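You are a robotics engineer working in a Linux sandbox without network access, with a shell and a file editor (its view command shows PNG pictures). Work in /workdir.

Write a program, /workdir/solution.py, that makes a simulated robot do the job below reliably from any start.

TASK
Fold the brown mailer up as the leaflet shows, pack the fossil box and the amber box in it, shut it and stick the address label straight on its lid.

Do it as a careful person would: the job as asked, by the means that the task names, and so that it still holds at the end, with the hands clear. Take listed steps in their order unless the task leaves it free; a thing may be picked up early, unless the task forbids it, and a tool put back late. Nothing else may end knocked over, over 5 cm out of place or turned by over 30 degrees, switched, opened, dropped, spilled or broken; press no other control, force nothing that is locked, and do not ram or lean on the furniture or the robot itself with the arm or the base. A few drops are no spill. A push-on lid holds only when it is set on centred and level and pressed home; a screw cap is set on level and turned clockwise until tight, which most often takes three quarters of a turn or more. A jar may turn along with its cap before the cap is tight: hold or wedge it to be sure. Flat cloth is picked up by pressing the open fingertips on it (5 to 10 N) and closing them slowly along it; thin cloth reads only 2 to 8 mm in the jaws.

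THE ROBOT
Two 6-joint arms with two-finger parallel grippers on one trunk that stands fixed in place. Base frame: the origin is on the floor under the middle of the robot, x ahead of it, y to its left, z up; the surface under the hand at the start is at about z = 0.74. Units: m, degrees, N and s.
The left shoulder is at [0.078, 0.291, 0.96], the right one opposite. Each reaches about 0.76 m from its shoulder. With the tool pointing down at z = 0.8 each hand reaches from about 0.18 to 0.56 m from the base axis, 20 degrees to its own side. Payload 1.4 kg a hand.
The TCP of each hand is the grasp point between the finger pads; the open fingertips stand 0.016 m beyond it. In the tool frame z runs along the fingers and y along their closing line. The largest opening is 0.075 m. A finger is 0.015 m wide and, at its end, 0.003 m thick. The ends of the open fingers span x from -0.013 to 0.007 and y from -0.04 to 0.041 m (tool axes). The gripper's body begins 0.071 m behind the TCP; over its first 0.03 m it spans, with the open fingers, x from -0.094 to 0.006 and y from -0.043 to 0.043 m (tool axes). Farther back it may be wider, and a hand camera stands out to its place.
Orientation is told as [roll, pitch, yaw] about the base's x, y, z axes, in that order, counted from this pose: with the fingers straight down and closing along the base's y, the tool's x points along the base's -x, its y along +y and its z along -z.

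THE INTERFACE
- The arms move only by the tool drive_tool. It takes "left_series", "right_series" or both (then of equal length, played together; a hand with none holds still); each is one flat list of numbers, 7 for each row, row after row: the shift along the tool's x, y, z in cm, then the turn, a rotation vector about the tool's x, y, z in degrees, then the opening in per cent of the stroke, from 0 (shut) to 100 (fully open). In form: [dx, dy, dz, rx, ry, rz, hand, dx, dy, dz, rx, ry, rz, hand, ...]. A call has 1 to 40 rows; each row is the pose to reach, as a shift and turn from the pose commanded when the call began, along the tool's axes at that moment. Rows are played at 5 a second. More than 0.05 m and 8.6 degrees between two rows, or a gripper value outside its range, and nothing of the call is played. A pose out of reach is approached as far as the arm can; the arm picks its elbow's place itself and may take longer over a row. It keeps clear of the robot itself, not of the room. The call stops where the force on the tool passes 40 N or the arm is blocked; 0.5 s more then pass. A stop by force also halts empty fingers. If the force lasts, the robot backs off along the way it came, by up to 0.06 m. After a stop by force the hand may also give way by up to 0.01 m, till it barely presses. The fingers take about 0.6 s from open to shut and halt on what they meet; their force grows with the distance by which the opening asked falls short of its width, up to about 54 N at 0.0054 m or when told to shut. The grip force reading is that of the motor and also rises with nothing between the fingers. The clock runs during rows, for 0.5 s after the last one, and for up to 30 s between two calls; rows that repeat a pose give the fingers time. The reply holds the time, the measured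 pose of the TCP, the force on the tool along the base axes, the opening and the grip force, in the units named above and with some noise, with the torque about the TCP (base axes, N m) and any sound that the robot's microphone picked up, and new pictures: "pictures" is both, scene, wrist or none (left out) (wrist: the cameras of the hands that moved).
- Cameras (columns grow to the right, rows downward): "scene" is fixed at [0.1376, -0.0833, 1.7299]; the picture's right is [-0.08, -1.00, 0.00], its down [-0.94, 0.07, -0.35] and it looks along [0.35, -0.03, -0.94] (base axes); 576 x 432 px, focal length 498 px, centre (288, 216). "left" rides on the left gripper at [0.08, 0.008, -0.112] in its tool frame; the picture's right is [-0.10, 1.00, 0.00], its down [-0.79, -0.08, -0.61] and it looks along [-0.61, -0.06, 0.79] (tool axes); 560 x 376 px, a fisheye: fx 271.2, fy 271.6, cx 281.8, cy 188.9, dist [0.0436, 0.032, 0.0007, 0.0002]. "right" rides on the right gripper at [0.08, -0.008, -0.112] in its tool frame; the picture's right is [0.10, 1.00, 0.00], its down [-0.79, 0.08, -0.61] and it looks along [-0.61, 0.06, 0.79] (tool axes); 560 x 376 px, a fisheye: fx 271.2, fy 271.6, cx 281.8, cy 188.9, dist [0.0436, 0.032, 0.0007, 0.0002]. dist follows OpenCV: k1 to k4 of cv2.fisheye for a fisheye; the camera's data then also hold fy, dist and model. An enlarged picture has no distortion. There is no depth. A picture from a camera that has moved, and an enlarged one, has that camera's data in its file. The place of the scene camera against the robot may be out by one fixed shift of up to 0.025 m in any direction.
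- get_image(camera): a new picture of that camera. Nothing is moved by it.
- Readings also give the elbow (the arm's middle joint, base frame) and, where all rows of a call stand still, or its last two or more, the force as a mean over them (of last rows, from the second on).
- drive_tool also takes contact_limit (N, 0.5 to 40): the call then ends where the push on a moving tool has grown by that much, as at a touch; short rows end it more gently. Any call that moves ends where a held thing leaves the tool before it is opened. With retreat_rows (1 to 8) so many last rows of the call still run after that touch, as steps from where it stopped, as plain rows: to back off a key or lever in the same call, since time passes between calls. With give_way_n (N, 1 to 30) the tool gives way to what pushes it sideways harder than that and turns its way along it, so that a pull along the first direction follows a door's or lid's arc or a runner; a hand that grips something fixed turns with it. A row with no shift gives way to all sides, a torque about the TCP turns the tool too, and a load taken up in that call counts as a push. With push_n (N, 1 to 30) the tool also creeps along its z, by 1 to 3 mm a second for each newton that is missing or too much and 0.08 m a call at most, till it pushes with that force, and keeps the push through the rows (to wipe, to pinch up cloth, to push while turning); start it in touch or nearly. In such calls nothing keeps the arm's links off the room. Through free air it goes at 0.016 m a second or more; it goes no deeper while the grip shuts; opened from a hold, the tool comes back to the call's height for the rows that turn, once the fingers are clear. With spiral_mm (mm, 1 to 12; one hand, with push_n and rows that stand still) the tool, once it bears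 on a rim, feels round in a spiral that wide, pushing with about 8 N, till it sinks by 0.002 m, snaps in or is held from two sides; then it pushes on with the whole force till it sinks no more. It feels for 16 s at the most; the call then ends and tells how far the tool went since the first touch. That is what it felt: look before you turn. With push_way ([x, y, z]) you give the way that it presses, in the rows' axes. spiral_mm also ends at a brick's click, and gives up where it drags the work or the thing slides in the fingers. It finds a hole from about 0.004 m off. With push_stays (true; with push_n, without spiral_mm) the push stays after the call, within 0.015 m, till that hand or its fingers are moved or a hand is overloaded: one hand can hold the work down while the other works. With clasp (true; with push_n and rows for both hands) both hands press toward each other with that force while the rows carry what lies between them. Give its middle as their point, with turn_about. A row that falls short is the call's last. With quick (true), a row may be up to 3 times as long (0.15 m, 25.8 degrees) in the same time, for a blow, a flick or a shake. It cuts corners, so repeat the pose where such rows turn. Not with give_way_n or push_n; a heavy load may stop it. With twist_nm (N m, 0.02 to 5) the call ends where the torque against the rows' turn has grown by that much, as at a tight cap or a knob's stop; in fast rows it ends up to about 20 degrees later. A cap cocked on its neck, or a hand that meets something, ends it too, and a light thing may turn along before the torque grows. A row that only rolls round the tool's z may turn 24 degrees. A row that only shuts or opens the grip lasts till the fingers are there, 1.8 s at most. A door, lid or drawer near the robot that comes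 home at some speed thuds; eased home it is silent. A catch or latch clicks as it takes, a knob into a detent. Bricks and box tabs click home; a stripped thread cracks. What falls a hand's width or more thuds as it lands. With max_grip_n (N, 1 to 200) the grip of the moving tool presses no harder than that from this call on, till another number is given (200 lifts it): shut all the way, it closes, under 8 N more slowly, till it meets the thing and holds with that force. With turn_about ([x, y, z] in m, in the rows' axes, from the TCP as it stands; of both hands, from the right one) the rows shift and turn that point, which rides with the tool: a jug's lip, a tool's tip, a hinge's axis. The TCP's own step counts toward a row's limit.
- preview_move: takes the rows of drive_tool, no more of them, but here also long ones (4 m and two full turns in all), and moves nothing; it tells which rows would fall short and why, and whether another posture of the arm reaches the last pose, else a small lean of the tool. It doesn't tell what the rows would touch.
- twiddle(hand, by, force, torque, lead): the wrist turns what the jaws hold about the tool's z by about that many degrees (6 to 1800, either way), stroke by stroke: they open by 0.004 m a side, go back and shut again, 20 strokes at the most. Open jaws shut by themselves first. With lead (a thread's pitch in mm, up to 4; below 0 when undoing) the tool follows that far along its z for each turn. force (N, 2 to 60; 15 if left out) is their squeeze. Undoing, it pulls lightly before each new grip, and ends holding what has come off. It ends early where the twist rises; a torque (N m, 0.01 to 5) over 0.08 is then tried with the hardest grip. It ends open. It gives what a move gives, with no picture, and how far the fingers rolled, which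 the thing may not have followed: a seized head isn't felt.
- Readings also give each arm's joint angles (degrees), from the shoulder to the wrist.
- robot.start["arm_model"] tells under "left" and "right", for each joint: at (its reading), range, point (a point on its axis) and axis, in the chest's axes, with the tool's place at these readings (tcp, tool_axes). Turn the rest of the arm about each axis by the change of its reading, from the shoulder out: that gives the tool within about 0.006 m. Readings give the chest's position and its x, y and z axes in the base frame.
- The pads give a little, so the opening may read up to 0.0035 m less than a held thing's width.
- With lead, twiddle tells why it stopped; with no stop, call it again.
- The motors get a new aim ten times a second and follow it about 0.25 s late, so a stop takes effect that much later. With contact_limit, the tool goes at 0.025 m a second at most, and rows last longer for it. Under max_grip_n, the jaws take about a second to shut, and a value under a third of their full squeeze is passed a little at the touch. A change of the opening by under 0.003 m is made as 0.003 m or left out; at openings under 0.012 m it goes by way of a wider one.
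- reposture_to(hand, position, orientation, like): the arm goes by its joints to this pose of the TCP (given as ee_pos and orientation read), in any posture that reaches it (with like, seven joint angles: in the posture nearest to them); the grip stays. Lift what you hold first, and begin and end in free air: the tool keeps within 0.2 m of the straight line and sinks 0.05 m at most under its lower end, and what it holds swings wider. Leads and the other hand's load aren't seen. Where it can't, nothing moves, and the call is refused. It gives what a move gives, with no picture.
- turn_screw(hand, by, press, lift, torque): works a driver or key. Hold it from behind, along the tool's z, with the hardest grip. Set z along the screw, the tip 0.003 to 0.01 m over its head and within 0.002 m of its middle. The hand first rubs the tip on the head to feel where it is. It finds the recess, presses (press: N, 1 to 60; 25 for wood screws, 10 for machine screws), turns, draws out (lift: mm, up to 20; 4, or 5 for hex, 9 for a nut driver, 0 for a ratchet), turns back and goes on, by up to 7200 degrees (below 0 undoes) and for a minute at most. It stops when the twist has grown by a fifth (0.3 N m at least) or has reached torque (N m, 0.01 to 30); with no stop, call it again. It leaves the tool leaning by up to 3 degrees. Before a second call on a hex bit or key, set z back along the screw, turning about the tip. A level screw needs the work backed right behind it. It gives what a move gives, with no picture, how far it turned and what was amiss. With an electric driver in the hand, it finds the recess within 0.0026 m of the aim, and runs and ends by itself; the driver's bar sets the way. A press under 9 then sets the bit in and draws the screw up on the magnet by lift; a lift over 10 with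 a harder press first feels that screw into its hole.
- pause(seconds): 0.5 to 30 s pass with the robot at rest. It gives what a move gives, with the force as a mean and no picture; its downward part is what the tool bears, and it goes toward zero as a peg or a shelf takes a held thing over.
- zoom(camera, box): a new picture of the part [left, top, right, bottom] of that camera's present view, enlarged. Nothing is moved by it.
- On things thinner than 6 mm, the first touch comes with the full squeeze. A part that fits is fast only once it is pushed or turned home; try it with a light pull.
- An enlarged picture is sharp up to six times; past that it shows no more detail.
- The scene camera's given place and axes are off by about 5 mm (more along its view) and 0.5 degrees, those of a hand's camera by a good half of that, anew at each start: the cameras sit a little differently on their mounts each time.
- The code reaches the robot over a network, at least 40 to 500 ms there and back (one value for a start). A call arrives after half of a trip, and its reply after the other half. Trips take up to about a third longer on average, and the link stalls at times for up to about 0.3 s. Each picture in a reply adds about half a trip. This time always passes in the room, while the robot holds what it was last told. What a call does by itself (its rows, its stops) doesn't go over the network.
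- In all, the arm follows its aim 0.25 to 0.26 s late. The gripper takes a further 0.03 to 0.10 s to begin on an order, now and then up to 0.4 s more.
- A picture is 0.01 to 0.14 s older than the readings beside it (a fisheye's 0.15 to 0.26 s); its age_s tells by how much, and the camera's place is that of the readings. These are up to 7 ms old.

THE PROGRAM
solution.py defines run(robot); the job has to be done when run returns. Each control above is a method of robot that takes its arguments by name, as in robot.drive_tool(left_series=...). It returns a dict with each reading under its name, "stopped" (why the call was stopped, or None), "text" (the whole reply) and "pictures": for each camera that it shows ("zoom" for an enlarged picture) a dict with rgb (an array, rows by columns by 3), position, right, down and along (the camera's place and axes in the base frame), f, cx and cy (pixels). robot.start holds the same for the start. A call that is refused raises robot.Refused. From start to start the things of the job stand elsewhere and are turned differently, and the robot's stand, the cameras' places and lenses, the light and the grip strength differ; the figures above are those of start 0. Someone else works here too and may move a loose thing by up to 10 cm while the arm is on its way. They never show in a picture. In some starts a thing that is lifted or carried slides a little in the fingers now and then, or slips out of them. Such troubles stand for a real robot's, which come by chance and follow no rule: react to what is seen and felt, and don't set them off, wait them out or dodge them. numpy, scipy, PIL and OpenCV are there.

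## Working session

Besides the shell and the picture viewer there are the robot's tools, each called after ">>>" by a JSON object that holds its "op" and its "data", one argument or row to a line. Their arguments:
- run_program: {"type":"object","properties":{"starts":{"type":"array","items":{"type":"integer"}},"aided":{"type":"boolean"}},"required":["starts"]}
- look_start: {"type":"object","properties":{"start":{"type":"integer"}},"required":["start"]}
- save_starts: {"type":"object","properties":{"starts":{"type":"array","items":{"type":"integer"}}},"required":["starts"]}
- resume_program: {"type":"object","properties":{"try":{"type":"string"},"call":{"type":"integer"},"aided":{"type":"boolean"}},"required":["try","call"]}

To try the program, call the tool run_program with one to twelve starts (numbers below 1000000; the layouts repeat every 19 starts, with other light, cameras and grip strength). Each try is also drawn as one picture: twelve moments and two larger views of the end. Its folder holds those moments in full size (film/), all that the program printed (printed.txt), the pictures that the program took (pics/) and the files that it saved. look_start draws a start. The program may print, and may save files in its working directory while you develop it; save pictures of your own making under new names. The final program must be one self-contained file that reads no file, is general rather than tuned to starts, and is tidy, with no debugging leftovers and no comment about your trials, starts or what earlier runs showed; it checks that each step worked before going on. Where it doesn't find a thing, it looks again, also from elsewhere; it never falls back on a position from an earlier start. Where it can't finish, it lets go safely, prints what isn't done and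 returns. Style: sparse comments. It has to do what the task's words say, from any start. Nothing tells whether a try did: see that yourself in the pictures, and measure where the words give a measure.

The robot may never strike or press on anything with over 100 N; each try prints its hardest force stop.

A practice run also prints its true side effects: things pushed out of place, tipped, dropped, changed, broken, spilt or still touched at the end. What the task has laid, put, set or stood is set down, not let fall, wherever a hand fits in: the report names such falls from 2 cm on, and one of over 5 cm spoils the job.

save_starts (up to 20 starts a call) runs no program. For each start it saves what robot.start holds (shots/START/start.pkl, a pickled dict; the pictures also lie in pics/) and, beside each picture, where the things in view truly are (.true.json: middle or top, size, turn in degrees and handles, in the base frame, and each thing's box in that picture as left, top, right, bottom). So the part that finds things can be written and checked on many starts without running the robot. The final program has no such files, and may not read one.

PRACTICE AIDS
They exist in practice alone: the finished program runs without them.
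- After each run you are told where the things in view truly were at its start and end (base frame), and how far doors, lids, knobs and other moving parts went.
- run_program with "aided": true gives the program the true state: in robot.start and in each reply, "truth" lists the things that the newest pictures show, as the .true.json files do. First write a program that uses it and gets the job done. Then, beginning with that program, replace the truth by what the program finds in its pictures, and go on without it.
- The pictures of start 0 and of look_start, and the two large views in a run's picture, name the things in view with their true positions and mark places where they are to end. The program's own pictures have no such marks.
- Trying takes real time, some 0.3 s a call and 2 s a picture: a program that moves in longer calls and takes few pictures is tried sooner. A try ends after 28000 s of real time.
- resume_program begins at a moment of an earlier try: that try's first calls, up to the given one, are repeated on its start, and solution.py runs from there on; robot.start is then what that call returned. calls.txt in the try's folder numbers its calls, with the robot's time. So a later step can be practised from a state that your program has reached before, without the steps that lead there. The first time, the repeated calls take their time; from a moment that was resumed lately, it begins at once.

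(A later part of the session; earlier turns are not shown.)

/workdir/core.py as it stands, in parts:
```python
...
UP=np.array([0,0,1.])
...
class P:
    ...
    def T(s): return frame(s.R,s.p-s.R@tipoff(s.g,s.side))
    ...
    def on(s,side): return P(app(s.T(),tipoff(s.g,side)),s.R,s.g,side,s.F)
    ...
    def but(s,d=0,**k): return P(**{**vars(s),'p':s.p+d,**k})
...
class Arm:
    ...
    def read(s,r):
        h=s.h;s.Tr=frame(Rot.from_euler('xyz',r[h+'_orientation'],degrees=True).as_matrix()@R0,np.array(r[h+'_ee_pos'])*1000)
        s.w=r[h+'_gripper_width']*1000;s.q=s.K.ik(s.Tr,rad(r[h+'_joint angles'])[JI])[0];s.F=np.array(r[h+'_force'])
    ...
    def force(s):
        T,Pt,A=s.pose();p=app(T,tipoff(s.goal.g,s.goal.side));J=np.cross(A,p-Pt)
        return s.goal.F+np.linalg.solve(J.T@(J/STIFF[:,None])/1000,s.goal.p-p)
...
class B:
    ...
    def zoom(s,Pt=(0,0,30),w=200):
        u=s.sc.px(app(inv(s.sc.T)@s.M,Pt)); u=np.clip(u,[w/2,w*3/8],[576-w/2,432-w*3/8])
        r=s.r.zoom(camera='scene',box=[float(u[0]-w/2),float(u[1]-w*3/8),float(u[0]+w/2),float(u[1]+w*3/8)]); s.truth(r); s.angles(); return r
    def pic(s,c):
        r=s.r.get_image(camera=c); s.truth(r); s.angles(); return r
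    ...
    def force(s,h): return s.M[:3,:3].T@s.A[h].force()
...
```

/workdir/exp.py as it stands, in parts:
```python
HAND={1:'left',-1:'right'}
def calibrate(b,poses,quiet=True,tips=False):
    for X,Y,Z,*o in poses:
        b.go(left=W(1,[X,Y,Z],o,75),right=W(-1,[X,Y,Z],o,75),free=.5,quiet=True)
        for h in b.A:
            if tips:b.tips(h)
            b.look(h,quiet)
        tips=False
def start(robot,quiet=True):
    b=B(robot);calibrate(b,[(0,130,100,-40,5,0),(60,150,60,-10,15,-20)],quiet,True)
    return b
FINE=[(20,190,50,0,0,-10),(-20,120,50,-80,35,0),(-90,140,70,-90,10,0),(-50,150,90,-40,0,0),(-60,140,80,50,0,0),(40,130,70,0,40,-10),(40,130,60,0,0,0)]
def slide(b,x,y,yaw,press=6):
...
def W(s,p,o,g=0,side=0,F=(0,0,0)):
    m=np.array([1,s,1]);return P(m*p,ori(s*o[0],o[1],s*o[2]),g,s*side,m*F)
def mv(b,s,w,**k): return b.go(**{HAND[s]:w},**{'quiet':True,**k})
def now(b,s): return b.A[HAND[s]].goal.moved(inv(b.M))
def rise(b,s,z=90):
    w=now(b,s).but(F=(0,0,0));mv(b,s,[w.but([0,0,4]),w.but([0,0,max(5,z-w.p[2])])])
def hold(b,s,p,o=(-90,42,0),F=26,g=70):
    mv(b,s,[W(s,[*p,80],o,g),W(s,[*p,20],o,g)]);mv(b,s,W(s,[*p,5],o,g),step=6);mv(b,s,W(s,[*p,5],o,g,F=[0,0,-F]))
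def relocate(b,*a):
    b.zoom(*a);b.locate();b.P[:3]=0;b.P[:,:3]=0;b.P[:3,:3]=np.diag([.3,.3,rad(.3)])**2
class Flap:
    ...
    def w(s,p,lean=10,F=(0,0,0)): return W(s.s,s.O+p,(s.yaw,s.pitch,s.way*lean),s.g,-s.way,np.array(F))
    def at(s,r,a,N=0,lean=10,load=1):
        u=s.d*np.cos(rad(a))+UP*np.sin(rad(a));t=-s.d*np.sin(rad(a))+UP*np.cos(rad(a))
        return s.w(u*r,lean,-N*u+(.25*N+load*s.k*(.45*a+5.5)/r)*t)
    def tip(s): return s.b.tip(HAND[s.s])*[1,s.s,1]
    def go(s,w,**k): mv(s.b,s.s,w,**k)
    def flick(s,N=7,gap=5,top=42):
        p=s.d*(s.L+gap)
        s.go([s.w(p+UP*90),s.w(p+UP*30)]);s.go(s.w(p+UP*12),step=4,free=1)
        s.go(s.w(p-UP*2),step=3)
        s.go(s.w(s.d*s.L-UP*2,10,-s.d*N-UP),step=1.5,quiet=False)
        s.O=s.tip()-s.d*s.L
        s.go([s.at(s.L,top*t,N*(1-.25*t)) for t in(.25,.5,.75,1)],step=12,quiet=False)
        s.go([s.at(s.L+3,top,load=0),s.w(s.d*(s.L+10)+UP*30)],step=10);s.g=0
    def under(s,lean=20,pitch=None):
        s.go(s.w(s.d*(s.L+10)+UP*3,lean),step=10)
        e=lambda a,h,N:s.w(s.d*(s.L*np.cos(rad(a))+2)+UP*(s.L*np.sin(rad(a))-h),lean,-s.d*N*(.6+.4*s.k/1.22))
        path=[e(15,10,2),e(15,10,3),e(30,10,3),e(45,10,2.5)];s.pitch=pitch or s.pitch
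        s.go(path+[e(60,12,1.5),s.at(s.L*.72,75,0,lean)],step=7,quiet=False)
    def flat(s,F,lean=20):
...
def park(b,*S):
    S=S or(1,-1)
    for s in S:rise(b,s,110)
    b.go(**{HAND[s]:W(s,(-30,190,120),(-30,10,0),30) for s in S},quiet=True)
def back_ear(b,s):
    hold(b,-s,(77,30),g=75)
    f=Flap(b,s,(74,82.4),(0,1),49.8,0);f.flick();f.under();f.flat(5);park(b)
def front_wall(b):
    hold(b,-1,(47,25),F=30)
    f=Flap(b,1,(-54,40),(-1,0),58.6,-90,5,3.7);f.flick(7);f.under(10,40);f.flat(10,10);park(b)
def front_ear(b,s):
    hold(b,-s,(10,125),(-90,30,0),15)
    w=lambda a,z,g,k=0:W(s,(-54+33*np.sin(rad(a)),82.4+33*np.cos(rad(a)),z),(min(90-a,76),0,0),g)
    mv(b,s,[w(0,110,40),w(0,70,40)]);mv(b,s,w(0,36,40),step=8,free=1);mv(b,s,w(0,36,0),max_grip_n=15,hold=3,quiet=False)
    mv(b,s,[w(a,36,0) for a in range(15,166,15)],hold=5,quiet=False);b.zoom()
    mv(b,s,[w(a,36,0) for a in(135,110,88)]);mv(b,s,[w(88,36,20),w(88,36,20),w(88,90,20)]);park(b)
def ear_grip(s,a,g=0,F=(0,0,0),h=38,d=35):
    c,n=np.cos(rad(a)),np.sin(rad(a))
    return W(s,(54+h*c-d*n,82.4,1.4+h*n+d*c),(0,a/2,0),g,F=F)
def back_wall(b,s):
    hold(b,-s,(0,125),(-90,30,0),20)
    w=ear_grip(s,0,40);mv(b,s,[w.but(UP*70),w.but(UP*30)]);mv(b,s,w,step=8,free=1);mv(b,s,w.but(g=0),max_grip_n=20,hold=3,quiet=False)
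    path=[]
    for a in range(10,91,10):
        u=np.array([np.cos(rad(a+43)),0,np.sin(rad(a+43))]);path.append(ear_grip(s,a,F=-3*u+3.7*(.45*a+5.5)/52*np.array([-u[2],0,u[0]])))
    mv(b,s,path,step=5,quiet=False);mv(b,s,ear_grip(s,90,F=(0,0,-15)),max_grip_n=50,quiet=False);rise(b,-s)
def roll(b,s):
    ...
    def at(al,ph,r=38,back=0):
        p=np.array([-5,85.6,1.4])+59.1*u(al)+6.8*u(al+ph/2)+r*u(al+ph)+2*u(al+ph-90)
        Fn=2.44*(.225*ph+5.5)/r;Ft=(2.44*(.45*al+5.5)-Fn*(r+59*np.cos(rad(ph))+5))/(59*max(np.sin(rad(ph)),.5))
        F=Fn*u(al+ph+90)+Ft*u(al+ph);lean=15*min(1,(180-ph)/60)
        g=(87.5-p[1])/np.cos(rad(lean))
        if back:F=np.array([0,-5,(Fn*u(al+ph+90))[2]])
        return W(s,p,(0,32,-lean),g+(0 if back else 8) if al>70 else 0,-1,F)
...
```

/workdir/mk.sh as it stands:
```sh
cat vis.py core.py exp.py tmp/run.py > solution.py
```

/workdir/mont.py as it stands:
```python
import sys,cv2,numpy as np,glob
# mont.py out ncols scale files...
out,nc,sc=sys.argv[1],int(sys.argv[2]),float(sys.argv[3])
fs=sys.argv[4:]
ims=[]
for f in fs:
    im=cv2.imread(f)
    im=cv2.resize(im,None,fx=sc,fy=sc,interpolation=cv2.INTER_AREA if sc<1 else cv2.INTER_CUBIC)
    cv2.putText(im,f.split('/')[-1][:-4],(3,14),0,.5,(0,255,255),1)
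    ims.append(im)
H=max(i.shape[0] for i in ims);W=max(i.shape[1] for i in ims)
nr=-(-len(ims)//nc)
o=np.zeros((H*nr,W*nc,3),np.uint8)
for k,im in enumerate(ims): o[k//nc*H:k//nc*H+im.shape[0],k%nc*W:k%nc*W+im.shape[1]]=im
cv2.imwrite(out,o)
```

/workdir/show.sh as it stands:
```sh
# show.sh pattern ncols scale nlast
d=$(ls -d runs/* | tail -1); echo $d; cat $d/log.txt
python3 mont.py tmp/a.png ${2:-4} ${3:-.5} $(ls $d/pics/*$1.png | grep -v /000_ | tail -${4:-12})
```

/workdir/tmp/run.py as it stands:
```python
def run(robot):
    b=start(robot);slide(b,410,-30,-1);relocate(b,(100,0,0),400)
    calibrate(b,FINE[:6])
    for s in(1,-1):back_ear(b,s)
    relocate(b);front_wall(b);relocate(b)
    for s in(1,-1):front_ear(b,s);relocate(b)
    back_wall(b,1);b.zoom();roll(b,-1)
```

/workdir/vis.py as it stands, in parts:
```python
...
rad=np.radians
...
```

```bash
cd /workdir && bash show.sh zoom 4 .55 8 | grep -v '^slide\|^mount'
```

```text
runs/026_start15
   t 19.3 [0.406, -0.029, 0.742] -90.0 0 {}
 l t 59.3 want [ 74.  132.2  -2. ] err [-0.6 -0.7  2.7] rot [-0.6  0.6  0.3] F [ 0.2 -7.  -1.9] w 30.1
 l t 61.1 want [ 73.4 118.7  34. ] err [-0.   2.  -1.6] rot [ 0.7 -0.1 -0.2] F [-0.1 -5.4 -1.7] w 29.9
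 l t 67.3 want [73.4 91.  35.3] err [-0.7 -2.4  4.5] rot [-0.4  0.1 -0.2] F [ 0.3 -1.2 -0.9] w 0.0
 l t 69.9 want [73.4 45.5  9.7] err [-1.  -1.7 -1. ] rot [-0.1 -0.  -0.1] F [ 0.1 -0.2 -2.1] w 0.0
 l t 73.4 want [73.4 45.5  9.7] err [-0.4 -1.3 -1. ] rot [ 0.2  0.1 -0.1] F [-0.   0.4 -4.6] w 0.0
   TEXT ['stopped in row 13 (left hand): the arm was blocked (hand on something outside); the commanded pose is now the measured one']
```

View /workdir/tmp/a.png

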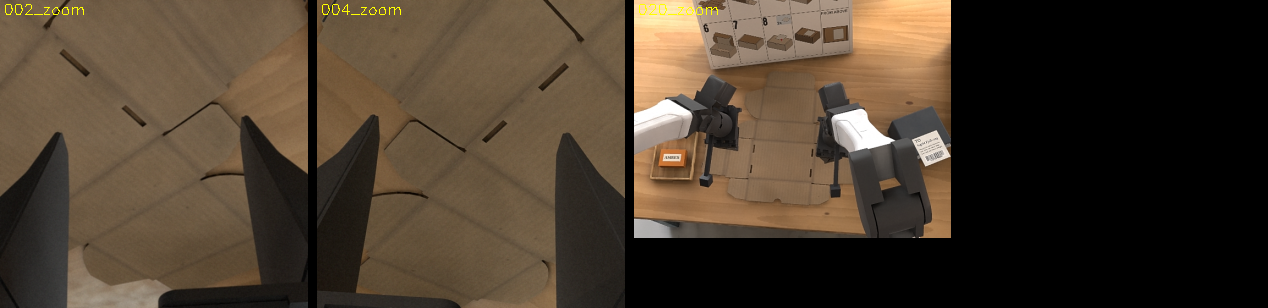

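```bash
cd /workdir
python3 - <<'E'
s=open('exp.py').read()
s=s.replace("F=26,g=70):","F=20,g=70,side=3):").replace("o,g,F=[0,0,-F]))","o,g,F=[0,-side,-F]))").replace("hold(b,-1,(47,25),F=30)","hold(b,-1,(47,25),F=24)")
s+='''def run(robot):
    import traceback
    try:main(robot)
    except Exception as e:print([(f.name,f.lineno) for f in traceback.extract_tb(e.__traceback__)][1:],repr(e)[:300])
'''
open('exp.py','w').write(s)
E
sed -i 's/def run(robot)/def main(robot)/' tmp/run.py; bash mk.sh
```

```text
(no output)
```

>>> {"op": "run_program", "data": {
  "starts": [15],
  "aided": true
}}

```text
start 15: the program ran to its end; ended at 262 s after 119 calls; force stops 0; side effects: swap box right side is still touched; picture: runs/027_start15/film.png
truly, at the start (base frame, m): brown mailer middle [0.359, -0.015, 0.741], turned -81.0 degrees; fossil box middle [0.484, 0.263, 0.753], turned -87.0 degrees; brown mailer inside top [0.363, -0.015, 0.743], turned -81.0 degrees; amber box middle [0.388, 0.258, 0.753], turned -87.0 degrees; address label middle [0.444, -0.408, 0.815], turned -64.0 degrees; brown mailer right front ear middle [0.295, -0.133, 0.741], turned to -0.0 degrees (shut 90.0, open 0.0); brown mailer left inner wall middle [0.33, 0.163, 0.741], turned to 0.0 degrees (shut 90.0, open 0.0); brown mailer right outer wall middle [0.378, -0.129, 0.741], turned to -0.0 degrees (shut 90.0, open 0.0); brown mailer left wall top middle [0.335, 0.131, 0.741], turned to 0.0 degrees (shut 90.0, open 0.0); brown mailer right wall top middle [0.383, -0.162, 0.741], turned to 0.0 degrees (shut 90.0, open 0.0); brown mailer left outer wall middle [0.341, 0.099, 0.741], turned to -0.0 degrees (shut 90.0, open 0.0); brown mailer front wall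 middle [0.277, -0.028, 0.741], turned to 0.0 degrees (shut 90.0, open 0.0); brown mailer right inner wall middle [0.388, -0.194, 0.741], turned to 0.0 degrees (shut 90.0, open 0.0); swap tray middle [0.436, 0.26, 0.746], turned -87.0 degrees; brown mailer left back ear middle [0.423, 0.103, 0.741], turned to 0.0 degrees (shut 90.0, open 0.0); brown mailer right back ear middle [0.457, -0.107, 0.741], turned to 0.0 degrees (shut 90.0, open 0.0)
truly, at the end (base frame, m): brown mailer middle [0.411, -0.026, 0.742], turned -90.0 degrees; fossil box middle [0.484, 0.263, 0.753], turned -87.0 degrees; brown mailer inside top [0.415, -0.026, 0.743], turned -90.0 degrees; amber box middle [0.388, 0.258, 0.753], turned -87.0 degrees; address label middle [0.444, -0.408, 0.815], turned -64.0 degrees; brown mailer right wall top middle [0.412, -0.174, 0.741], turned to 0.5 degrees (shut 90.0, open 0.0); brown mailer right outer wall middle [0.411, -0.141, 0.741], turned to -0.1 degrees (shut 90.0, open 0.0); brown mailer right inner wall middle [0.412, -0.206, 0.742], turned to -0.0 degrees (shut 90.0, open 0.0); brown mailer right front ear middle [0.329, -0.132, 0.742], turned to 0.0 degrees (shut 90.0, open 0.0); brown mailer right back ear middle [0.494, -0.104, 0.765], turned to 98.9 degrees (shut 90.0, open 0.0); brown mailer left inner wall middle [0.411, 0.155, 0.742], turned to -0.0 degrees (shut 90.0, open 0.0); brown mailer left wall top middle [0.411, 0.123, 0.742], turned to 0.3 degrees (shut 90.0, open 0.0); brown mailer back wall middle [0.495, -0.026, 0.741], turned to 0.0 degrees (shut 90.0, open 0.0); brown mailer left outer wall middle [0.411, 0.09, 0.742], turned to -0.0 degrees (shut 90.0, open 0.0); brown mailer front wall middle [0.328, -0.026, 0.742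], turned to 0.0 degrees (shut 90.0, open 0.0); brown mailer right lid wing middle [0.577, -0.121, 0.742], turned to 0.2 degrees (shut 90.0, open 0.0)
truly, parts that move: brown mailer right front ear turns from 90 (shut) to 0 (open) degrees: -0 at the start, -0 to -0 on the way, 0 at the end; brown mailer left inner wall turns from 90 (shut) to 0 (open) degrees: 0 at the start, 0 to 0 on the way, -0 at the end; brown mailer right outer wall turns from 90 (shut) to 0 (open) degrees: -0 at the start, -0.1 to 0.1 on the way, -0.1 at the end; brown mailer left wall top turns from 90 (shut) to 0 (open) degrees: 0 at the start, 0 to 0.3 on the way, 0.3 at the end; brown mailer right wall top turns from 90 (shut) to 0 (open) degrees: 0 at the start, 0 to 0.5 on the way, 0.5 at the end; brown mailer left outer wall turns from 90 (shut) to 0 (open) degrees: -0 at the start, -0 to 0.1 on the way, -0 at the end; brown mailer front wall turns from 90 (shut) to 0 (open) degrees: 0 at the start, -0.1 to 0 on the way, 0 at the end; brown mailer right inner wall turns from 90 (shut) to 0 (open) degrees: 0 at the start, 0 to 0 on the way, -0 at the end
[('main', 429), ('back_wall', 400), ('mv', 344), ('go', 290)] RuntimeError(('IK', 'left', '', array([ 71.7, 100.3, 108.7]), array([26.4, 66.1, 28.8, 83.5, 90.3, 21.4])))
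```

```bash
cd /workdir && bash show.sh zoom 4 .55 8 | grep -v '^slide\|^mount' | tail -n +13
```

```text
   t 126.1 [0.408, -0.028, 0.742] -89.0 0 {'right back ear': 98.9, 'left back ear': 99.4}
 l t 143.0 want [-112.6   40.    -2. ] err [ 4.3 -2.3  4.1] rot [-0.  -1.3 -0.2] F [ 6.7 -0.1 -2.8] w 30.6
 l t 145.1 want [-93.2  37.7  41.3] err [29.8 -8.2  8. ] rot [-1.9 -5.8  0.5] F [ 0.7  0.3 -0.2] w 30.1
 l t 152.6 want [-60.6  37.7  42.9] err [26.  -4.9 14.5] rot [-1.6 -5.7  1.3] F [-0.5  0.9  1.6] w 0.0
 l t 156.1 want [-7.  37.7 12.7] err [ 2.4 13.9 -5. ] rot [2.5 0.2 1.4] F [ 1.4 -2.9 -7.5] w 0.0
 l t 159.6 want [-7.  37.7 12.7] err [ 2.5 11.8 -4. ] rot [ 2.  -0.4  1.2] F [ -0.2  -2.6 -10.9] w 0.0
   t 171.7 [0.411, -0.026, 0.742] -90.0 0 {'right back ear': 98.9, 'left back ear': 99.4}
 l t 189.9 want [-54.  115.4  36. ] err [-1.6 -1.1 -1.4] rot [-0.   0.1  0.1] F [0.1 0.5 0.9] w 0.0
 l t 198.2 want [-45.5  50.5  36. ] err [-1.2  0.3 -3.2] rot [-0.2  0.5 -0.1] F [0.  0.  1.3] w 0.0
   t 198.2 [0.411, -0.026, 0.742] -90.0 0 {'right back ear': 98.9, 'left back ear': 99.4}
   t 212.8 [0.411, -0.026, 0.742] -90.0 0 {'right back ear': 98.9, 'left back ear': 99.4}
 r t 231.3 want [ -54.  -115.4   36. ] err [-4.2  1.3 -2.8] rot [0.  0.7 0. ] F [ 0.3 -0.9  1.9] w 0.0
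 r t 239.6 want [-45.5 -50.5  36. ] err [-1.   2.2  1.6] rot [0.2 0.4 0.3] F [ 0.3 -0.4 -0.8] w 0.0
   t 239.6 [0.411, -0.026, 0.742] -90.0 0 {'left back ear': 99.4, 'right back ear': 98.9}
   t 254.1 [0.411, -0.026, 0.742] -90.0 0 {'right back ear': 98.9, 'left back ear': 99.4}
```

View /workdir/tmp/a.png

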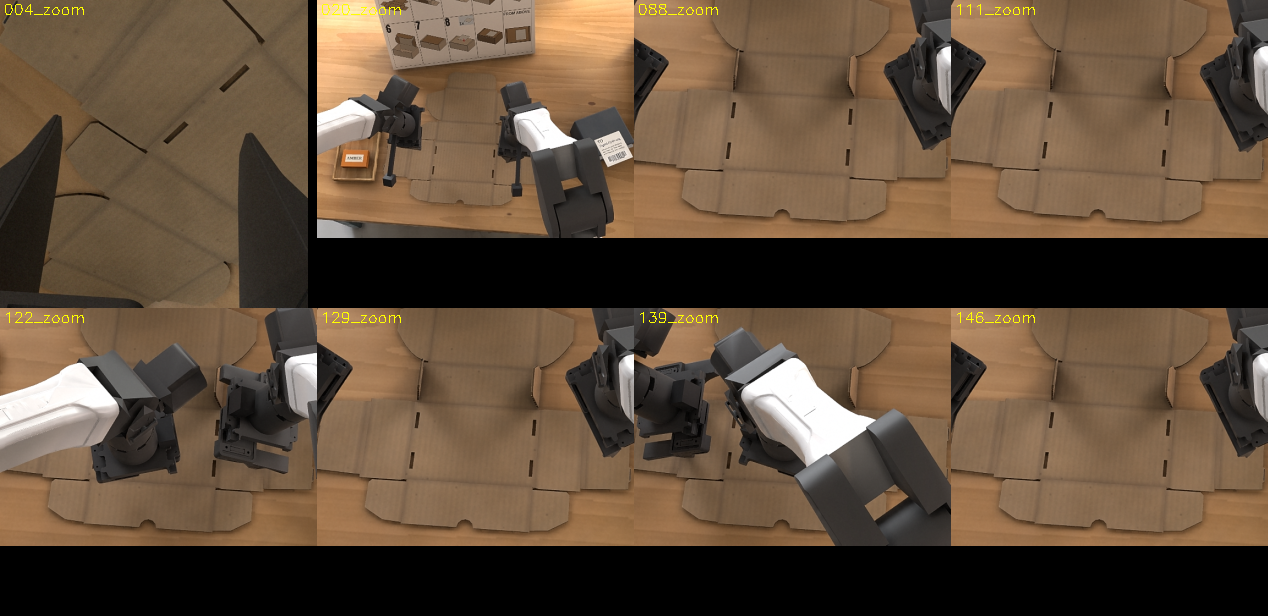

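```bash
cd /workdir && python3 - <<'E'
s=open('exp.py').read()
s=s.replace("""        s.O=s.tip()-s.d*s.L
""","""        p=s.tip()-s.O;s.go(s.w(p+UP*3,10,-s.d*N+UP*.5),quiet=False)
        if s.k>2:s.b.r.zoom(camera=HAND[s.s],box=[220,110,340,200]);s.b.pic(HAND[s.s])
        s.O=s.tip()-s.d*s.L-UP*1.5
""")
s=s.replace("(0,a/2,0),g,F=F)","(0,15+a/3,0),g,F=F)")
open('exp.py','w').write(s)
E
cat > tmp/run.py <<'E'
def main(robot):
    b=start(robot);slide(b,405,-30,-1);relocate(b,(100,0,0),400)
    calibrate(b,FINE[:6])
    front_wall(b);relocate(b)
    assert b.T['brown mailer front wall']['now']>70
    for s in(1,-1):back_ear(b,s)
    relocate(b)
    for s in(1,-1):front_ear(b,s);relocate(b)
    back_wall(b,1);b.zoom();roll(b,-1)
E
bash mk.sh
```

```text
(no output)
```

>>> {"op": "run_program", "data": {
  "starts": [15],
  "aided": true
}}

```text
start 15: the program ran to its end; ended at 91 s after 55 calls; force stops 0; side effects: none; picture: runs/028_start15/film.png
truly, at the start (base frame, m): brown mailer middle [0.359, -0.015, 0.741], turned -81.0 degrees; fossil box middle [0.484, 0.263, 0.753], turned -87.0 degrees; brown mailer inside top [0.363, -0.015, 0.743], turned -81.0 degrees; amber box middle [0.388, 0.258, 0.753], turned -87.0 degrees; address label middle [0.444, -0.408, 0.815], turned -64.0 degrees; brown mailer right front ear middle [0.295, -0.133, 0.741], turned to -0.0 degrees (shut 90.0, open 0.0); brown mailer left inner wall middle [0.33, 0.163, 0.741], turned to 0.0 degrees (shut 90.0, open 0.0); brown mailer right outer wall middle [0.378, -0.129, 0.741], turned to -0.0 degrees (shut 90.0, open 0.0); brown mailer left wall top middle [0.335, 0.131, 0.741], turned to 0.0 degrees (shut 90.0, open 0.0); brown mailer right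 wall top middle [0.383, -0.162, 0.741], turned to 0.0 degrees (shut 90.0, open 0.0); brown mailer left outer wall middle [0.341, 0.099, 0.741], turned to -0.0 degrees (shut 90.0, open 0.0); brown mailer front wall middle [0.277, -0.028, 0.741], turned to 0.0 degrees (shut 90.0, open 0.0); brown mailer right inner wall middle [0.388, -0.194, 0.741], turned to 0.0 degrees (shut 90.0, open 0.0); swap tray middle [0.436, 0.26, 0.746], turned -87.0 degrees; brown mailer left back ear middle [0.423, 0.103, 0.741], turned to 0.0 degrees (shut 90.0, open 0.0); brown mailer right back ear middle [0.457, -0.107, 0.741], turned to 0.0 degrees (shut 90.0, open 0.0)
truly, at the end (base frame, m): brown mailer middle [0.4, -0.024, 0.741], turned -87.0 degrees; fossil box middle [0.484, 0.263, 0.753], turned -87.0 degrees; brown mailer inside top [0.404, -0.024, 0.743], turned -87.0 degrees; amber box middle [0.388, 0.258, 0.753], turned -87.0 degrees; address label middle [0.444, -0.408, 0.815], turned -64.0 degrees; brown mailer right inner wall middle [0.41, -0.204, 0.742], turned to -0.0 degrees (shut 90.0, open 0.0); brown mailer left inner wall middle [0.391, 0.156, 0.742], turned to -0.0 degrees (shut 90.0, open 0.0); brown mailer right wall top middle [0.408, -0.172, 0.742], turned to 0.1 degrees (shut 90.0, open 0.0); brown mailer left wall top middle [0.393, 0.124, 0.742], turned to 0.3 degrees (shut 90.0, open 0.0); brown mailer right outer wall middle [0.406, -0.139, 0.742], turned to 0.1 degrees (shut 90.0, open 0.0); brown mailer left outer wall middle [0.394, 0.091, 0.742], turned to 0.1 degrees (shut 90.0, open 0.0); brown mailer left front ear middle [0.313, 0.078, 0.742], turned to 0.0 degrees (shut 90.0, open 0.0); brown mailer right front ear middle [0.324, -0.134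, 0.742], turned to 0.0 degrees (shut 90.0, open 0.0); swap tray middle [0.436, 0.26, 0.746], turned -87.0 degrees; brown mailer right back ear middle [0.488, -0.126, 0.742], turned to 0.1 degrees (shut 90.0, open 0.0); brown mailer left back ear middle [0.477, 0.086, 0.742], turned to 0.0 degrees (shut 90.0, open 0.0)
truly, parts that move: brown mailer right front ear turns from 90 (shut) to 0 (open) degrees: -0 at the start, -0 to -0 on the way, 0 at the end; brown mailer left inner wall turns from 90 (shut) to 0 (open) degrees: 0 at the start, 0 to 0 on the way, -0 at the end; brown mailer right outer wall turns from 90 (shut) to 0 (open) degrees: -0 at the start, -0 to 0.1 on the way, 0.1 at the end; brown mailer left wall top turns from 90 (shut) to 0 (open) degrees: 0 at the start, 0 to 0.3 on the way, 0.3 at the end; brown mailer right wall top turns from 90 (shut) to 0 (open) degrees: 0 at the start, 0 to 0.1 on the way, 0.1 at the end; brown mailer left outer wall turns from 90 (shut) to 0 (open) degrees: -0 at the start, -0 to 0.1 on the way, 0.1 at the end; brown mailer front wall turns from 90 (shut) to 0 (open) degrees: 0 at the start, -0.2 to 4.4 on the way, 0.1 at the end; brown mailer right inner wall turns from 90 (shut) to 0 (open) degrees: 0 at the start, 0 to 0 on the way, -0 at the end
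[('main', 429)] AssertionError()
```

```bash
cd /workdir && bash show.sh zoom 4 .55 8 | grep -v '^slide\|^mount\| 7[0-9]\.[0-9 ] '
```

```text
runs/028_start15
   t 18.9 [0.397, -0.026, 0.742] -86.0 0 {}
 l t 60.3 want [-112.6   40.    -2. ] err [ 4.1 -1.9  4.4] rot [-0.3 -1.5  0. ] F [ 6.8 -0.2 -3.1] w 30.2
 l t 61.5 want [-108.5   38.1    5.4] err [1.5 1.9 1.7] rot [ 0.6 -0.5  0.1] F [ 6.9 -0.4 -0.5] w 30.1
   t 61.5 [0.4, -0.025, 0.742] -87.0 0 {'front wall': 4.4}
 l t 63.8 want [-91.9  40.   44.8] err [29.8 -8.2  6.9] rot [-2.1 -6.   0.7] F [0.5 0.4 0.2] w 29.6
   t 90.3 [0.4, -0.024, 0.741] -87.0 0 {}
```

View /workdir/tmp/a.png

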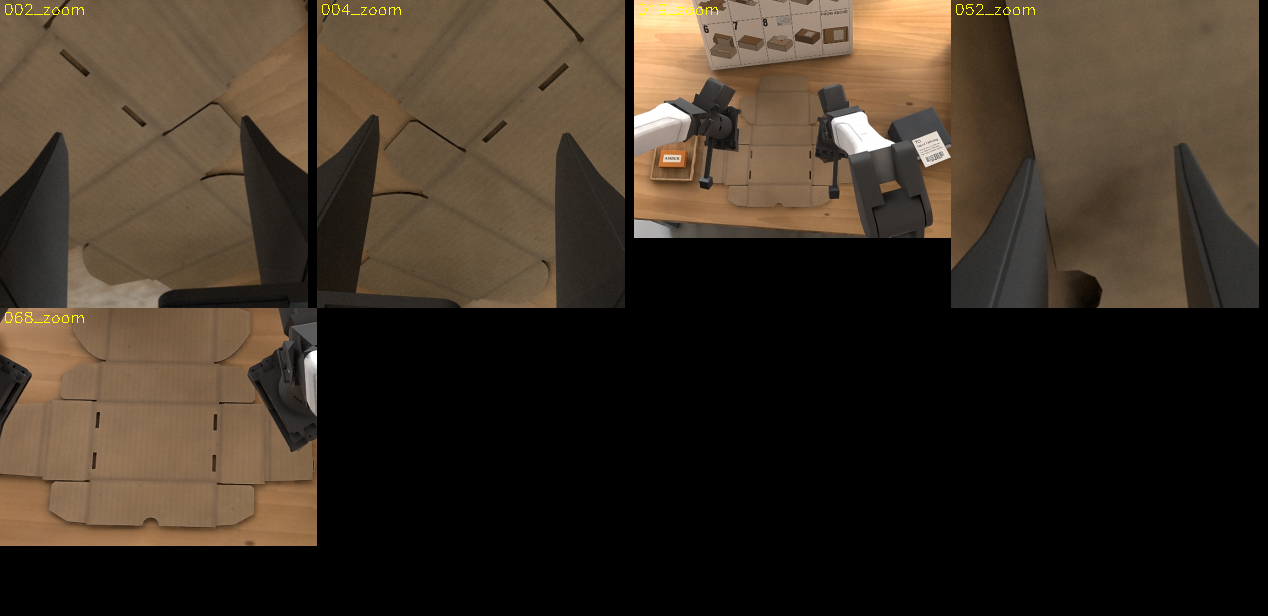

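```bash
cd /workdir && cat > tmp/run.py <<'E'
def main(robot):
    b=start(robot);slide(b,405,-30,-1);relocate(b,(100,0,0),400)
    calibrate(b,FINE[:4])
    hold(b,-1,(47,25),F=24)
    for N,da in((6,5),(6,15)):
        s=Flap(b,1,(-54,40),(-1,0),58.6,-90,0,3.7);p=s.d*(s.L+5)
        s.go([s.w(p+UP*60),s.w(p+UP*30)]);s.go(s.w(p+UP*12),step=4,free=1)
        s.go(s.w(p-UP*2),step=3)
        s.go(s.w(s.d*s.L-UP*2,10,-s.d*N-UP),step=1.5,quiet=False);s.O=s.tip()-s.d*s.L
        for a in range(da,46,da):
            s.go(s.at(s.L,a,N).but(F=s.at(s.L,a,N).F-UP*1.2),step=8,quiet=False);b.pic('left')
            if b.force('left')[0]<2:break
        s.go([s.at(s.L+3,a,load=0),s.w(s.d*(s.L+10)+UP*30)],step=10);b.pic('left')
E
bash mk.sh
```

```text
(no output)
```

>>> {"op": "run_program", "data": {
  "starts": [15],
  "aided": true
}}

```text
start 15: the program ran to its end; ended at 68 s after 61 calls; force stops 0; side effects: swap box back is still touched; picture: runs/029_start15/film.png
truly, at the start (base frame, m): brown mailer middle [0.359, -0.015, 0.741], turned -81.0 degrees; fossil box middle [0.484, 0.263, 0.753], turned -87.0 degrees; brown mailer inside top [0.363, -0.015, 0.743], turned -81.0 degrees; amber box middle [0.388, 0.258, 0.753], turned -87.0 degrees; address label middle [0.444, -0.408, 0.815], turned -64.0 degrees; brown mailer right front ear middle [0.295, -0.133, 0.741], turned to -0.0 degrees (shut 90.0, open 0.0); brown mailer left inner wall middle [0.33, 0.163, 0.741], turned to 0.0 degrees (shut 90.0, open 0.0); brown mailer right outer wall middle [0.378, -0.129, 0.741], turned to -0.0 degrees (shut 90.0, open 0.0); brown mailer left wall top middle [0.335, 0.131, 0.741], turned to 0.0 degrees (shut 90.0, open 0.0); brown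 mailer right wall top middle [0.383, -0.162, 0.741], turned to 0.0 degrees (shut 90.0, open 0.0); brown mailer left outer wall middle [0.341, 0.099, 0.741], turned to -0.0 degrees (shut 90.0, open 0.0); brown mailer front wall middle [0.277, -0.028, 0.741], turned to 0.0 degrees (shut 90.0, open 0.0); brown mailer right inner wall middle [0.388, -0.194, 0.741], turned to 0.0 degrees (shut 90.0, open 0.0); swap tray middle [0.436, 0.26, 0.746], turned -87.0 degrees; brown mailer left back ear middle [0.423, 0.103, 0.741], turned to 0.0 degrees (shut 90.0, open 0.0); brown mailer right back ear middle [0.457, -0.107, 0.741], turned to 0.0 degrees (shut 90.0, open 0.0)
truly, at the end (base frame, m): brown mailer middle [0.403, -0.023, 0.742], turned -89.0 degrees; fossil box middle [0.484, 0.263, 0.753], turned -87.0 degrees; brown mailer inside top [0.407, -0.023, 0.743], turned -89.0 degrees; amber box middle [0.388, 0.258, 0.753], turned -87.0 degrees; address label middle [0.444, -0.408, 0.815], turned -64.0 degrees; brown mailer back wall middle [0.487, -0.022, 0.741], turned to 0.3 degrees (shut 90.0, open 0.0); brown mailer front wall middle [0.32, -0.024, 0.742], turned to -0.8 degrees (shut 90.0, open 0.0); brown mailer right back ear middle [0.487, -0.128, 0.742], turned to 0.2 degrees (shut 90.0, open 0.0); brown mailer right outer wall middle [0.405, -0.138, 0.742], turned to 0.3 degrees (shut 90.0, open 0.0); brown mailer left front ear middle [0.32, 0.082, 0.742], turned to 0.0 degrees (shut 90.0, open 0.0); brown mailer right wall top middle [0.405, -0.171, 0.742], turned to 0.1 degrees (shut 90.0, open 0.0); brown mailer lid middle [0.569, -0.021, 0.742], turned to 0.0 degrees (shut 90.0, open 0.0); brown mailer right lid wing middle [0.57, -0.117, 0.742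], turned to 0.1 degrees (shut 90.0, open 0.0); brown mailer right front ear middle [0.322, -0.13, 0.742], turned to 0.0 degrees (shut 90.0, open 0.0); brown mailer left outer wall middle [0.402, 0.093, 0.742], turned to 0.3 degrees (shut 90.0, open 0.0); brown mailer right inner wall middle [0.406, -0.204, 0.742], turned to -0.0 degrees (shut 90.0, open 0.0)
truly, parts that move: brown mailer right front ear turns from 90 (shut) to 0 (open) degrees: -0 at the start, -0 to -0 on the way, 0 at the end; brown mailer left inner wall turns from 90 (shut) to 0 (open) degrees: 0 at the start, 0 to 0 on the way, -0 at the end; brown mailer right outer wall turns from 90 (shut) to 0 (open) degrees: -0 at the start, -0 to 0.3 on the way, 0.3 at the end; brown mailer left wall top turns from 90 (shut) to 0 (open) degrees: 0 at the start, 0 to 0.1 on the way, 0.1 at the end; brown mailer right wall top turns from 90 (shut) to 0 (open) degrees: 0 at the start, 0 to 0.1 on the way, 0.1 at the end; brown mailer left outer wall turns from 90 (shut) to 0 (open) degrees: -0 at the start, -0 to 0.3 on the way, 0.3 at the end; brown mailer front wall turns from 90 (shut) to 0 (open) degrees: 0 at the start, -0.8 to 12.9 on the way, -0.8 at the end; brown mailer right inner wall turns from 90 (shut) to 0 (open) degrees: 0 at the start, 0 to 0 on the way, -0 at the end
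```

```bash
cd /workdir && cat runs/029*/log.txt | grep -v '^slide\|^mount' | cut -c1-130
```

```text
   t 18.4 [0.397, -0.027, 0.742] -87.0 0 {}
 l t 47.7 want [-112.6   40.    -2. ] err [ 4.9 -1.8  3.8] rot [-0.1 -1.7  0.1] F [ 5.4 -0.1 -2.5] w 30.7
 l t 48.8 want [-107.5   38.2    6.9] err [1.9 2.6 0.9] rot [ 1.1 -0.9  0.1] F [ 5.7 -0.4 -0.1] w 30.7
   t 48.8 [0.401, -0.025, 0.742] -88.0 1 {'front wall': 3.3, 'back wall': 0.8}
 l t 49.8 want [-106.8   38.2   12. ] err [ 1.7  2.9 -2.3] rot [ 1.  -0.7 -0. ] F [ 5.5 -0.4  1.2] w 30.7
   t 49.8 [0.401, -0.025, 0.742] -88.0 1 {'front wall': 4.6, 'back wall': 0.9}
 l t 50.8 want [-105.7   38.2   17. ] err [ 1.2  3.  -3.7] rot [ 1.  -0.7 -0. ] F [ 5.6 -0.3  1.5] w 30.7
   t 50.8 [0.401, -0.025, 0.743] -88.0 1 {'front wall': 7.8, 'back wall': 1.1}
 l t 51.9 want [-104.1   38.2   21.9] err [ 0.4  3.4 -6.4] rot [ 1.2 -0.6 -0. ] F [ 5.6 -0.3  2.4] w 30.7
   t 51.9 [0.401, -0.025, 0.743] -88.0 1 {'front wall': 9.5, 'back wall': 1.2}
 l t 52.9 want [-102.2   38.2   26.6] err [-1.   3.5 -8.7] rot [ 0.9 -0.1 -0. ] F [ 5.7 -0.2  3. ] w 30.7
   t 52.9 [0.401, -0.025, 0.743] -88.0 1 {'front wall': 11.4, 'back wall': 1.3}
 l t 53.9 want [-99.8  38.2  31.1] err [ -2.2   4.4 -11.3] rot [ 1.   0.1 -0. ] F [ 5.7 -0.3  3.8] w 30.7
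   t 53.9 [0.401, -0.024, 0.743] -88.0 1 {'front wall': 12.9, 'back wall': 1.4}
 l t 54.9 want [-97.1  38.2  35.4] err [29.2 -5.   4.4] rot [-1.6 -5.4  1. ] F [ 1.  -0.1 -0.4] w 30.2
   t 54.9 [0.402, -0.024, 0.742] -89.0 0 {'front wall': -0.8}
   t 56.8 [0.402, -0.024, 0.742] -89.0 0 {'front wall': -0.8}
 l t 63.1 want [-112.6   40.    -2. ] err [ 9.  -0.6  3.9] rot [ 0.1 -2.   0.1] F [ 4.6 -0.3 -2.1] w 30.6
 l t 64.3 want [-101.6   39.4   17.1] err [ 0.1  1.7 -4. ] rot [ 0.7 -0.6 -0.3] F [ 5.8 -0.1  1.5] w 30.7
   t 64.3 [0.403, -0.023, 0.742] -89.0 1 {'front wall': 8.9, 'back wall': 0.7}
 l t 65.6 want [-95.8  39.4  31.2] err [31.5 -4.   6.4] rot [-1.5 -5.1  0.8] F [ 0.8 -0.4 -0.7] w 30.2
   t 65.6 [0.403, -0.023, 0.742] -89.0 0 {'front wall': -0.8}
   t 67.4 [0.403, -0.023, 0.742] -89.0 0 {'front wall': -0.8}
```

```bash
cd /workdir
python3 - <<'E'
s=open('exp.py').read()
a=s.index('def ear_grip');e=s.index('def run(')
s=s[:a]+'''def ear_grip(s,a,g=0,F=(0,0,0),h=36,d=31):
    c,n=np.cos(rad(a)),np.sin(rad(a))
    return W(s,(54+h*c-d*n,82.4,1.4+h*n+d*c),(0,min(10+a,45),0),g,F=F)
def back_wall(b,s):
    hold(b,-s,(-25,30),g=0)
    w=ear_grip(s,0,40);mv(b,s,[w.but([-30,0,60]),w.but(UP*30)]);mv(b,s,w,step=8,free=1);mv(b,s,w.but(g=0),max_grip_n=200,hold=3,quiet=False)
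    def at(a,M):
        u=np.array([np.cos(rad(a+41)),0,np.sin(rad(a+41))]);return ear_grip(s,a,F=-3*u+M/48*np.array([-u[2],0,u[0]]))
    for A,M,G in(((10,20),150,200),((30,40),150,200),((55,70),200,12),((80,90),220,12),((100,110),300,12)):
        mv(b,s,[at(a,M) for a in A],step=5,quiet=False,max_grip_n=G);b.pic(HAND[s])
    mv(b,s,ear_grip(s,90,F=(0,0,-15)),max_grip_n=200,quiet=False);b.pic(HAND[s]);rise(b,-s)
def roll(b,s):
    f=Flap(b,s,(-5,85.6),(0,1),121.6,0,5,2.44);f.flick(5,top=35);b.pic(HAND[s]);f.under(20,32);b.zoom()
    u=lambda a:np.array([0,np.cos(rad(a)),np.sin(rad(a))])
    def at(al,ph,r=40,back=0):
        p=np.array([-5,85.6,1.4])+59.1*u(al)+6.8*u(al+ph/2)+r*u(al+ph)+2*u(al+ph-90)
        F=(220 if ph>0 else 60)/r*u(al+ph+90);lean=15*min(1,(180-ph)/60)
        g=(87.5-p[1])/np.cos(rad(lean))
        if back:F=np.array([0,-4,F[2]])
        return W(s,p,(0,32,-lean),g+(0 if back else 8) if ph>20 else 0,-1,F)
    for path in([(80,0),(91,0)],[(91,15),(91,30)],[(91,45),(91,60)],[(91,80),(91,95)],[(91,110,40,1),(91,125,40,1),(91,140,40,1)],[(91,155,40,1),(91,170,40,1)]):
        mv(b,s,[at(*k) for k in path],step=5,quiet=False);b.pic(HAND[s])
    b.zoom()
    w=at(91,180,40,1).on(0);mv(b,s,w.but(g=0),max_grip_n=25,hold=3,quiet=False);b.pic(HAND[s])
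    w=w.but(g=25,F=(0,0,0));mv(b,s,[w,w,w.but([-40,0,70])],step=10);park(b,s);b.zoom()
'''+s[e:]
s=s.replace("        if s.k>2:s.b.r.zoom(camera=HAND[s.s],box=[220,110,340,200]);s.b.pic(HAND[s.s])\n","")
s=s.replace("-s.d*N*(.6+.4*s.k/1.22))","-s.d*N*min(1,70/s.L))")
s=s.replace("s.at(s.L*.72,75,0,lean)","s.at(s.L-15,75,0,lean)")
open('exp.py','w').write(s)
E
cat > tmp/run.py <<'E'
def main(robot):
    b=start(robot);slide(b,385,-30,-1);relocate(b,(100,0,0),400)
    calibrate(b,FINE[:2]+FINE[5:])
    for s in(1,-1):back_ear(b,s)
    relocate(b);b.p('=====')
    back_wall(b,1);b.zoom();roll(b,-1)
    w=now(b,1).but(g=25,F=(0,0,0));mv(b,1,[w,w,w.but([-50,0,60])]);park(b,1);b.zoom()
E
bash mk.sh
```

```text
(no output)
```

>>> {"op": "run_program", "data": {
  "starts": [15],
  "aided": true
}}

```text
start 15: the program ran to its end; ended at 200 s after 119 calls; force stops 0; side effects: none; picture: runs/030_start15/film.png
truly, at the start (base frame, m): brown mailer middle [0.359, -0.015, 0.741], turned -81.0 degrees; fossil box middle [0.484, 0.263, 0.753], turned -87.0 degrees; brown mailer inside top [0.363, -0.015, 0.743], turned -81.0 degrees; amber box middle [0.388, 0.258, 0.753], turned -87.0 degrees; address label middle [0.444, -0.408, 0.815], turned -64.0 degrees; brown mailer right front ear middle [0.295, -0.133, 0.741], turned to -0.0 degrees (shut 90.0, open 0.0); brown mailer left inner wall middle [0.33, 0.163, 0.741], turned to 0.0 degrees (shut 90.0, open 0.0); brown mailer right outer wall middle [0.378, -0.129, 0.741], turned to -0.0 degrees (shut 90.0, open 0.0); brown mailer left wall top middle [0.335, 0.131, 0.741], turned to 0.0 degrees (shut 90.0, open 0.0); brown mailer right wall top middle [0.383, -0.162, 0.741], turned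 to 0.0 degrees (shut 90.0, open 0.0); brown mailer left outer wall middle [0.341, 0.099, 0.741], turned to -0.0 degrees (shut 90.0, open 0.0); brown mailer front wall middle [0.277, -0.028, 0.741], turned to 0.0 degrees (shut 90.0, open 0.0); brown mailer right inner wall middle [0.388, -0.194, 0.741], turned to 0.0 degrees (shut 90.0, open 0.0); swap tray middle [0.436, 0.26, 0.746], turned -87.0 degrees; brown mailer left back ear middle [0.423, 0.103, 0.741], turned to 0.0 degrees (shut 90.0, open 0.0); brown mailer right back ear middle [0.457, -0.107, 0.741], turned to 0.0 degrees (shut 90.0, open 0.0)
truly, at the end (base frame, m): brown mailer middle [0.356, -0.018, 0.742], turned -84.0 degrees; fossil box middle [0.484, 0.263, 0.753], turned -87.0 degrees; brown mailer inside top [0.36, -0.017, 0.743], turned -84.0 degrees; amber box middle [0.388, 0.258, 0.753], turned -87.0 degrees; address label middle [0.444, -0.408, 0.815], turned -64.0 degrees; brown mailer left inner wall middle [0.338, 0.162, 0.742], turned to -0.0 degrees (shut 90.0, open 0.0); brown mailer right inner wall middle [0.374, -0.197, 0.742], turned to -0.3 degrees (shut 90.0, open 0.0); brown mailer left wall top middle [0.341, 0.13, 0.742], turned to 0.1 degrees (shut 90.0, open 0.0); brown mailer right wall top middle [0.371, -0.165, 0.742], turned to -0.2 degrees (shut 90.0, open 0.0); brown mailer left outer wall middle [0.344, 0.097, 0.741], turned to -0.0 degrees (shut 90.0, open 0.0); brown mailer right outer wall middle [0.367, -0.133, 0.742], turned to 0.2 degrees (shut 90.0, open 0.0); brown mailer left back ear middle [0.422, 0.072, 0.772], turned to 89.5 degrees (shut 90.0, open 0.0); brown mailer left front ear middle [0.263, 0.08, 0.742], turned to 0.1 degrees (shut 90.0,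 open 0.0); brown mailer right front ear middle [0.285, -0.131, 0.742], turned to 0.0 degrees (shut 90.0, open 0.0); brown mailer right back ear middle [0.438, -0.088, 0.772], turned to 99.0 degrees (shut 90.0, open 0.0); swap tray middle [0.436, 0.26, 0.746], turned -87.0 degrees
truly, parts that move: brown mailer right front ear turns from 90 (shut) to 0 (open) degrees: -0 at the start, -0 to -0 on the way, 0 at the end; brown mailer left inner wall turns from 90 (shut) to 0 (open) degrees: 0 at the start, 0 to 0 on the way, -0 at the end; brown mailer right outer wall turns from 90 (shut) to 0 (open) degrees: -0 at the start, -0 to 1.1 on the way, 0.2 at the end; brown mailer left wall top turns from 90 (shut) to 0 (open) degrees: 0 at the start, 0 to 0.1 on the way, 0.1 at the end; brown mailer right wall top turns from 90 (shut) to 0 (open) degrees: 0 at the start, -0.3 to 0.1 on the way, -0.2 at the end; brown mailer left outer wall turns from 90 (shut) to 0 (open) degrees: -0 at the start, -0 to 0.1 on the way, -0 at the end; brown mailer front wall turns from 90 (shut) to 0 (open) degrees: 0 at the start, 0 to 0.2 on the way, 0.2 at the end; brown mailer right inner wall turns from 90 (shut) to 0 (open) degrees: 0 at the start, -0.4 to 0 on the way, -0.3 at the end
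```

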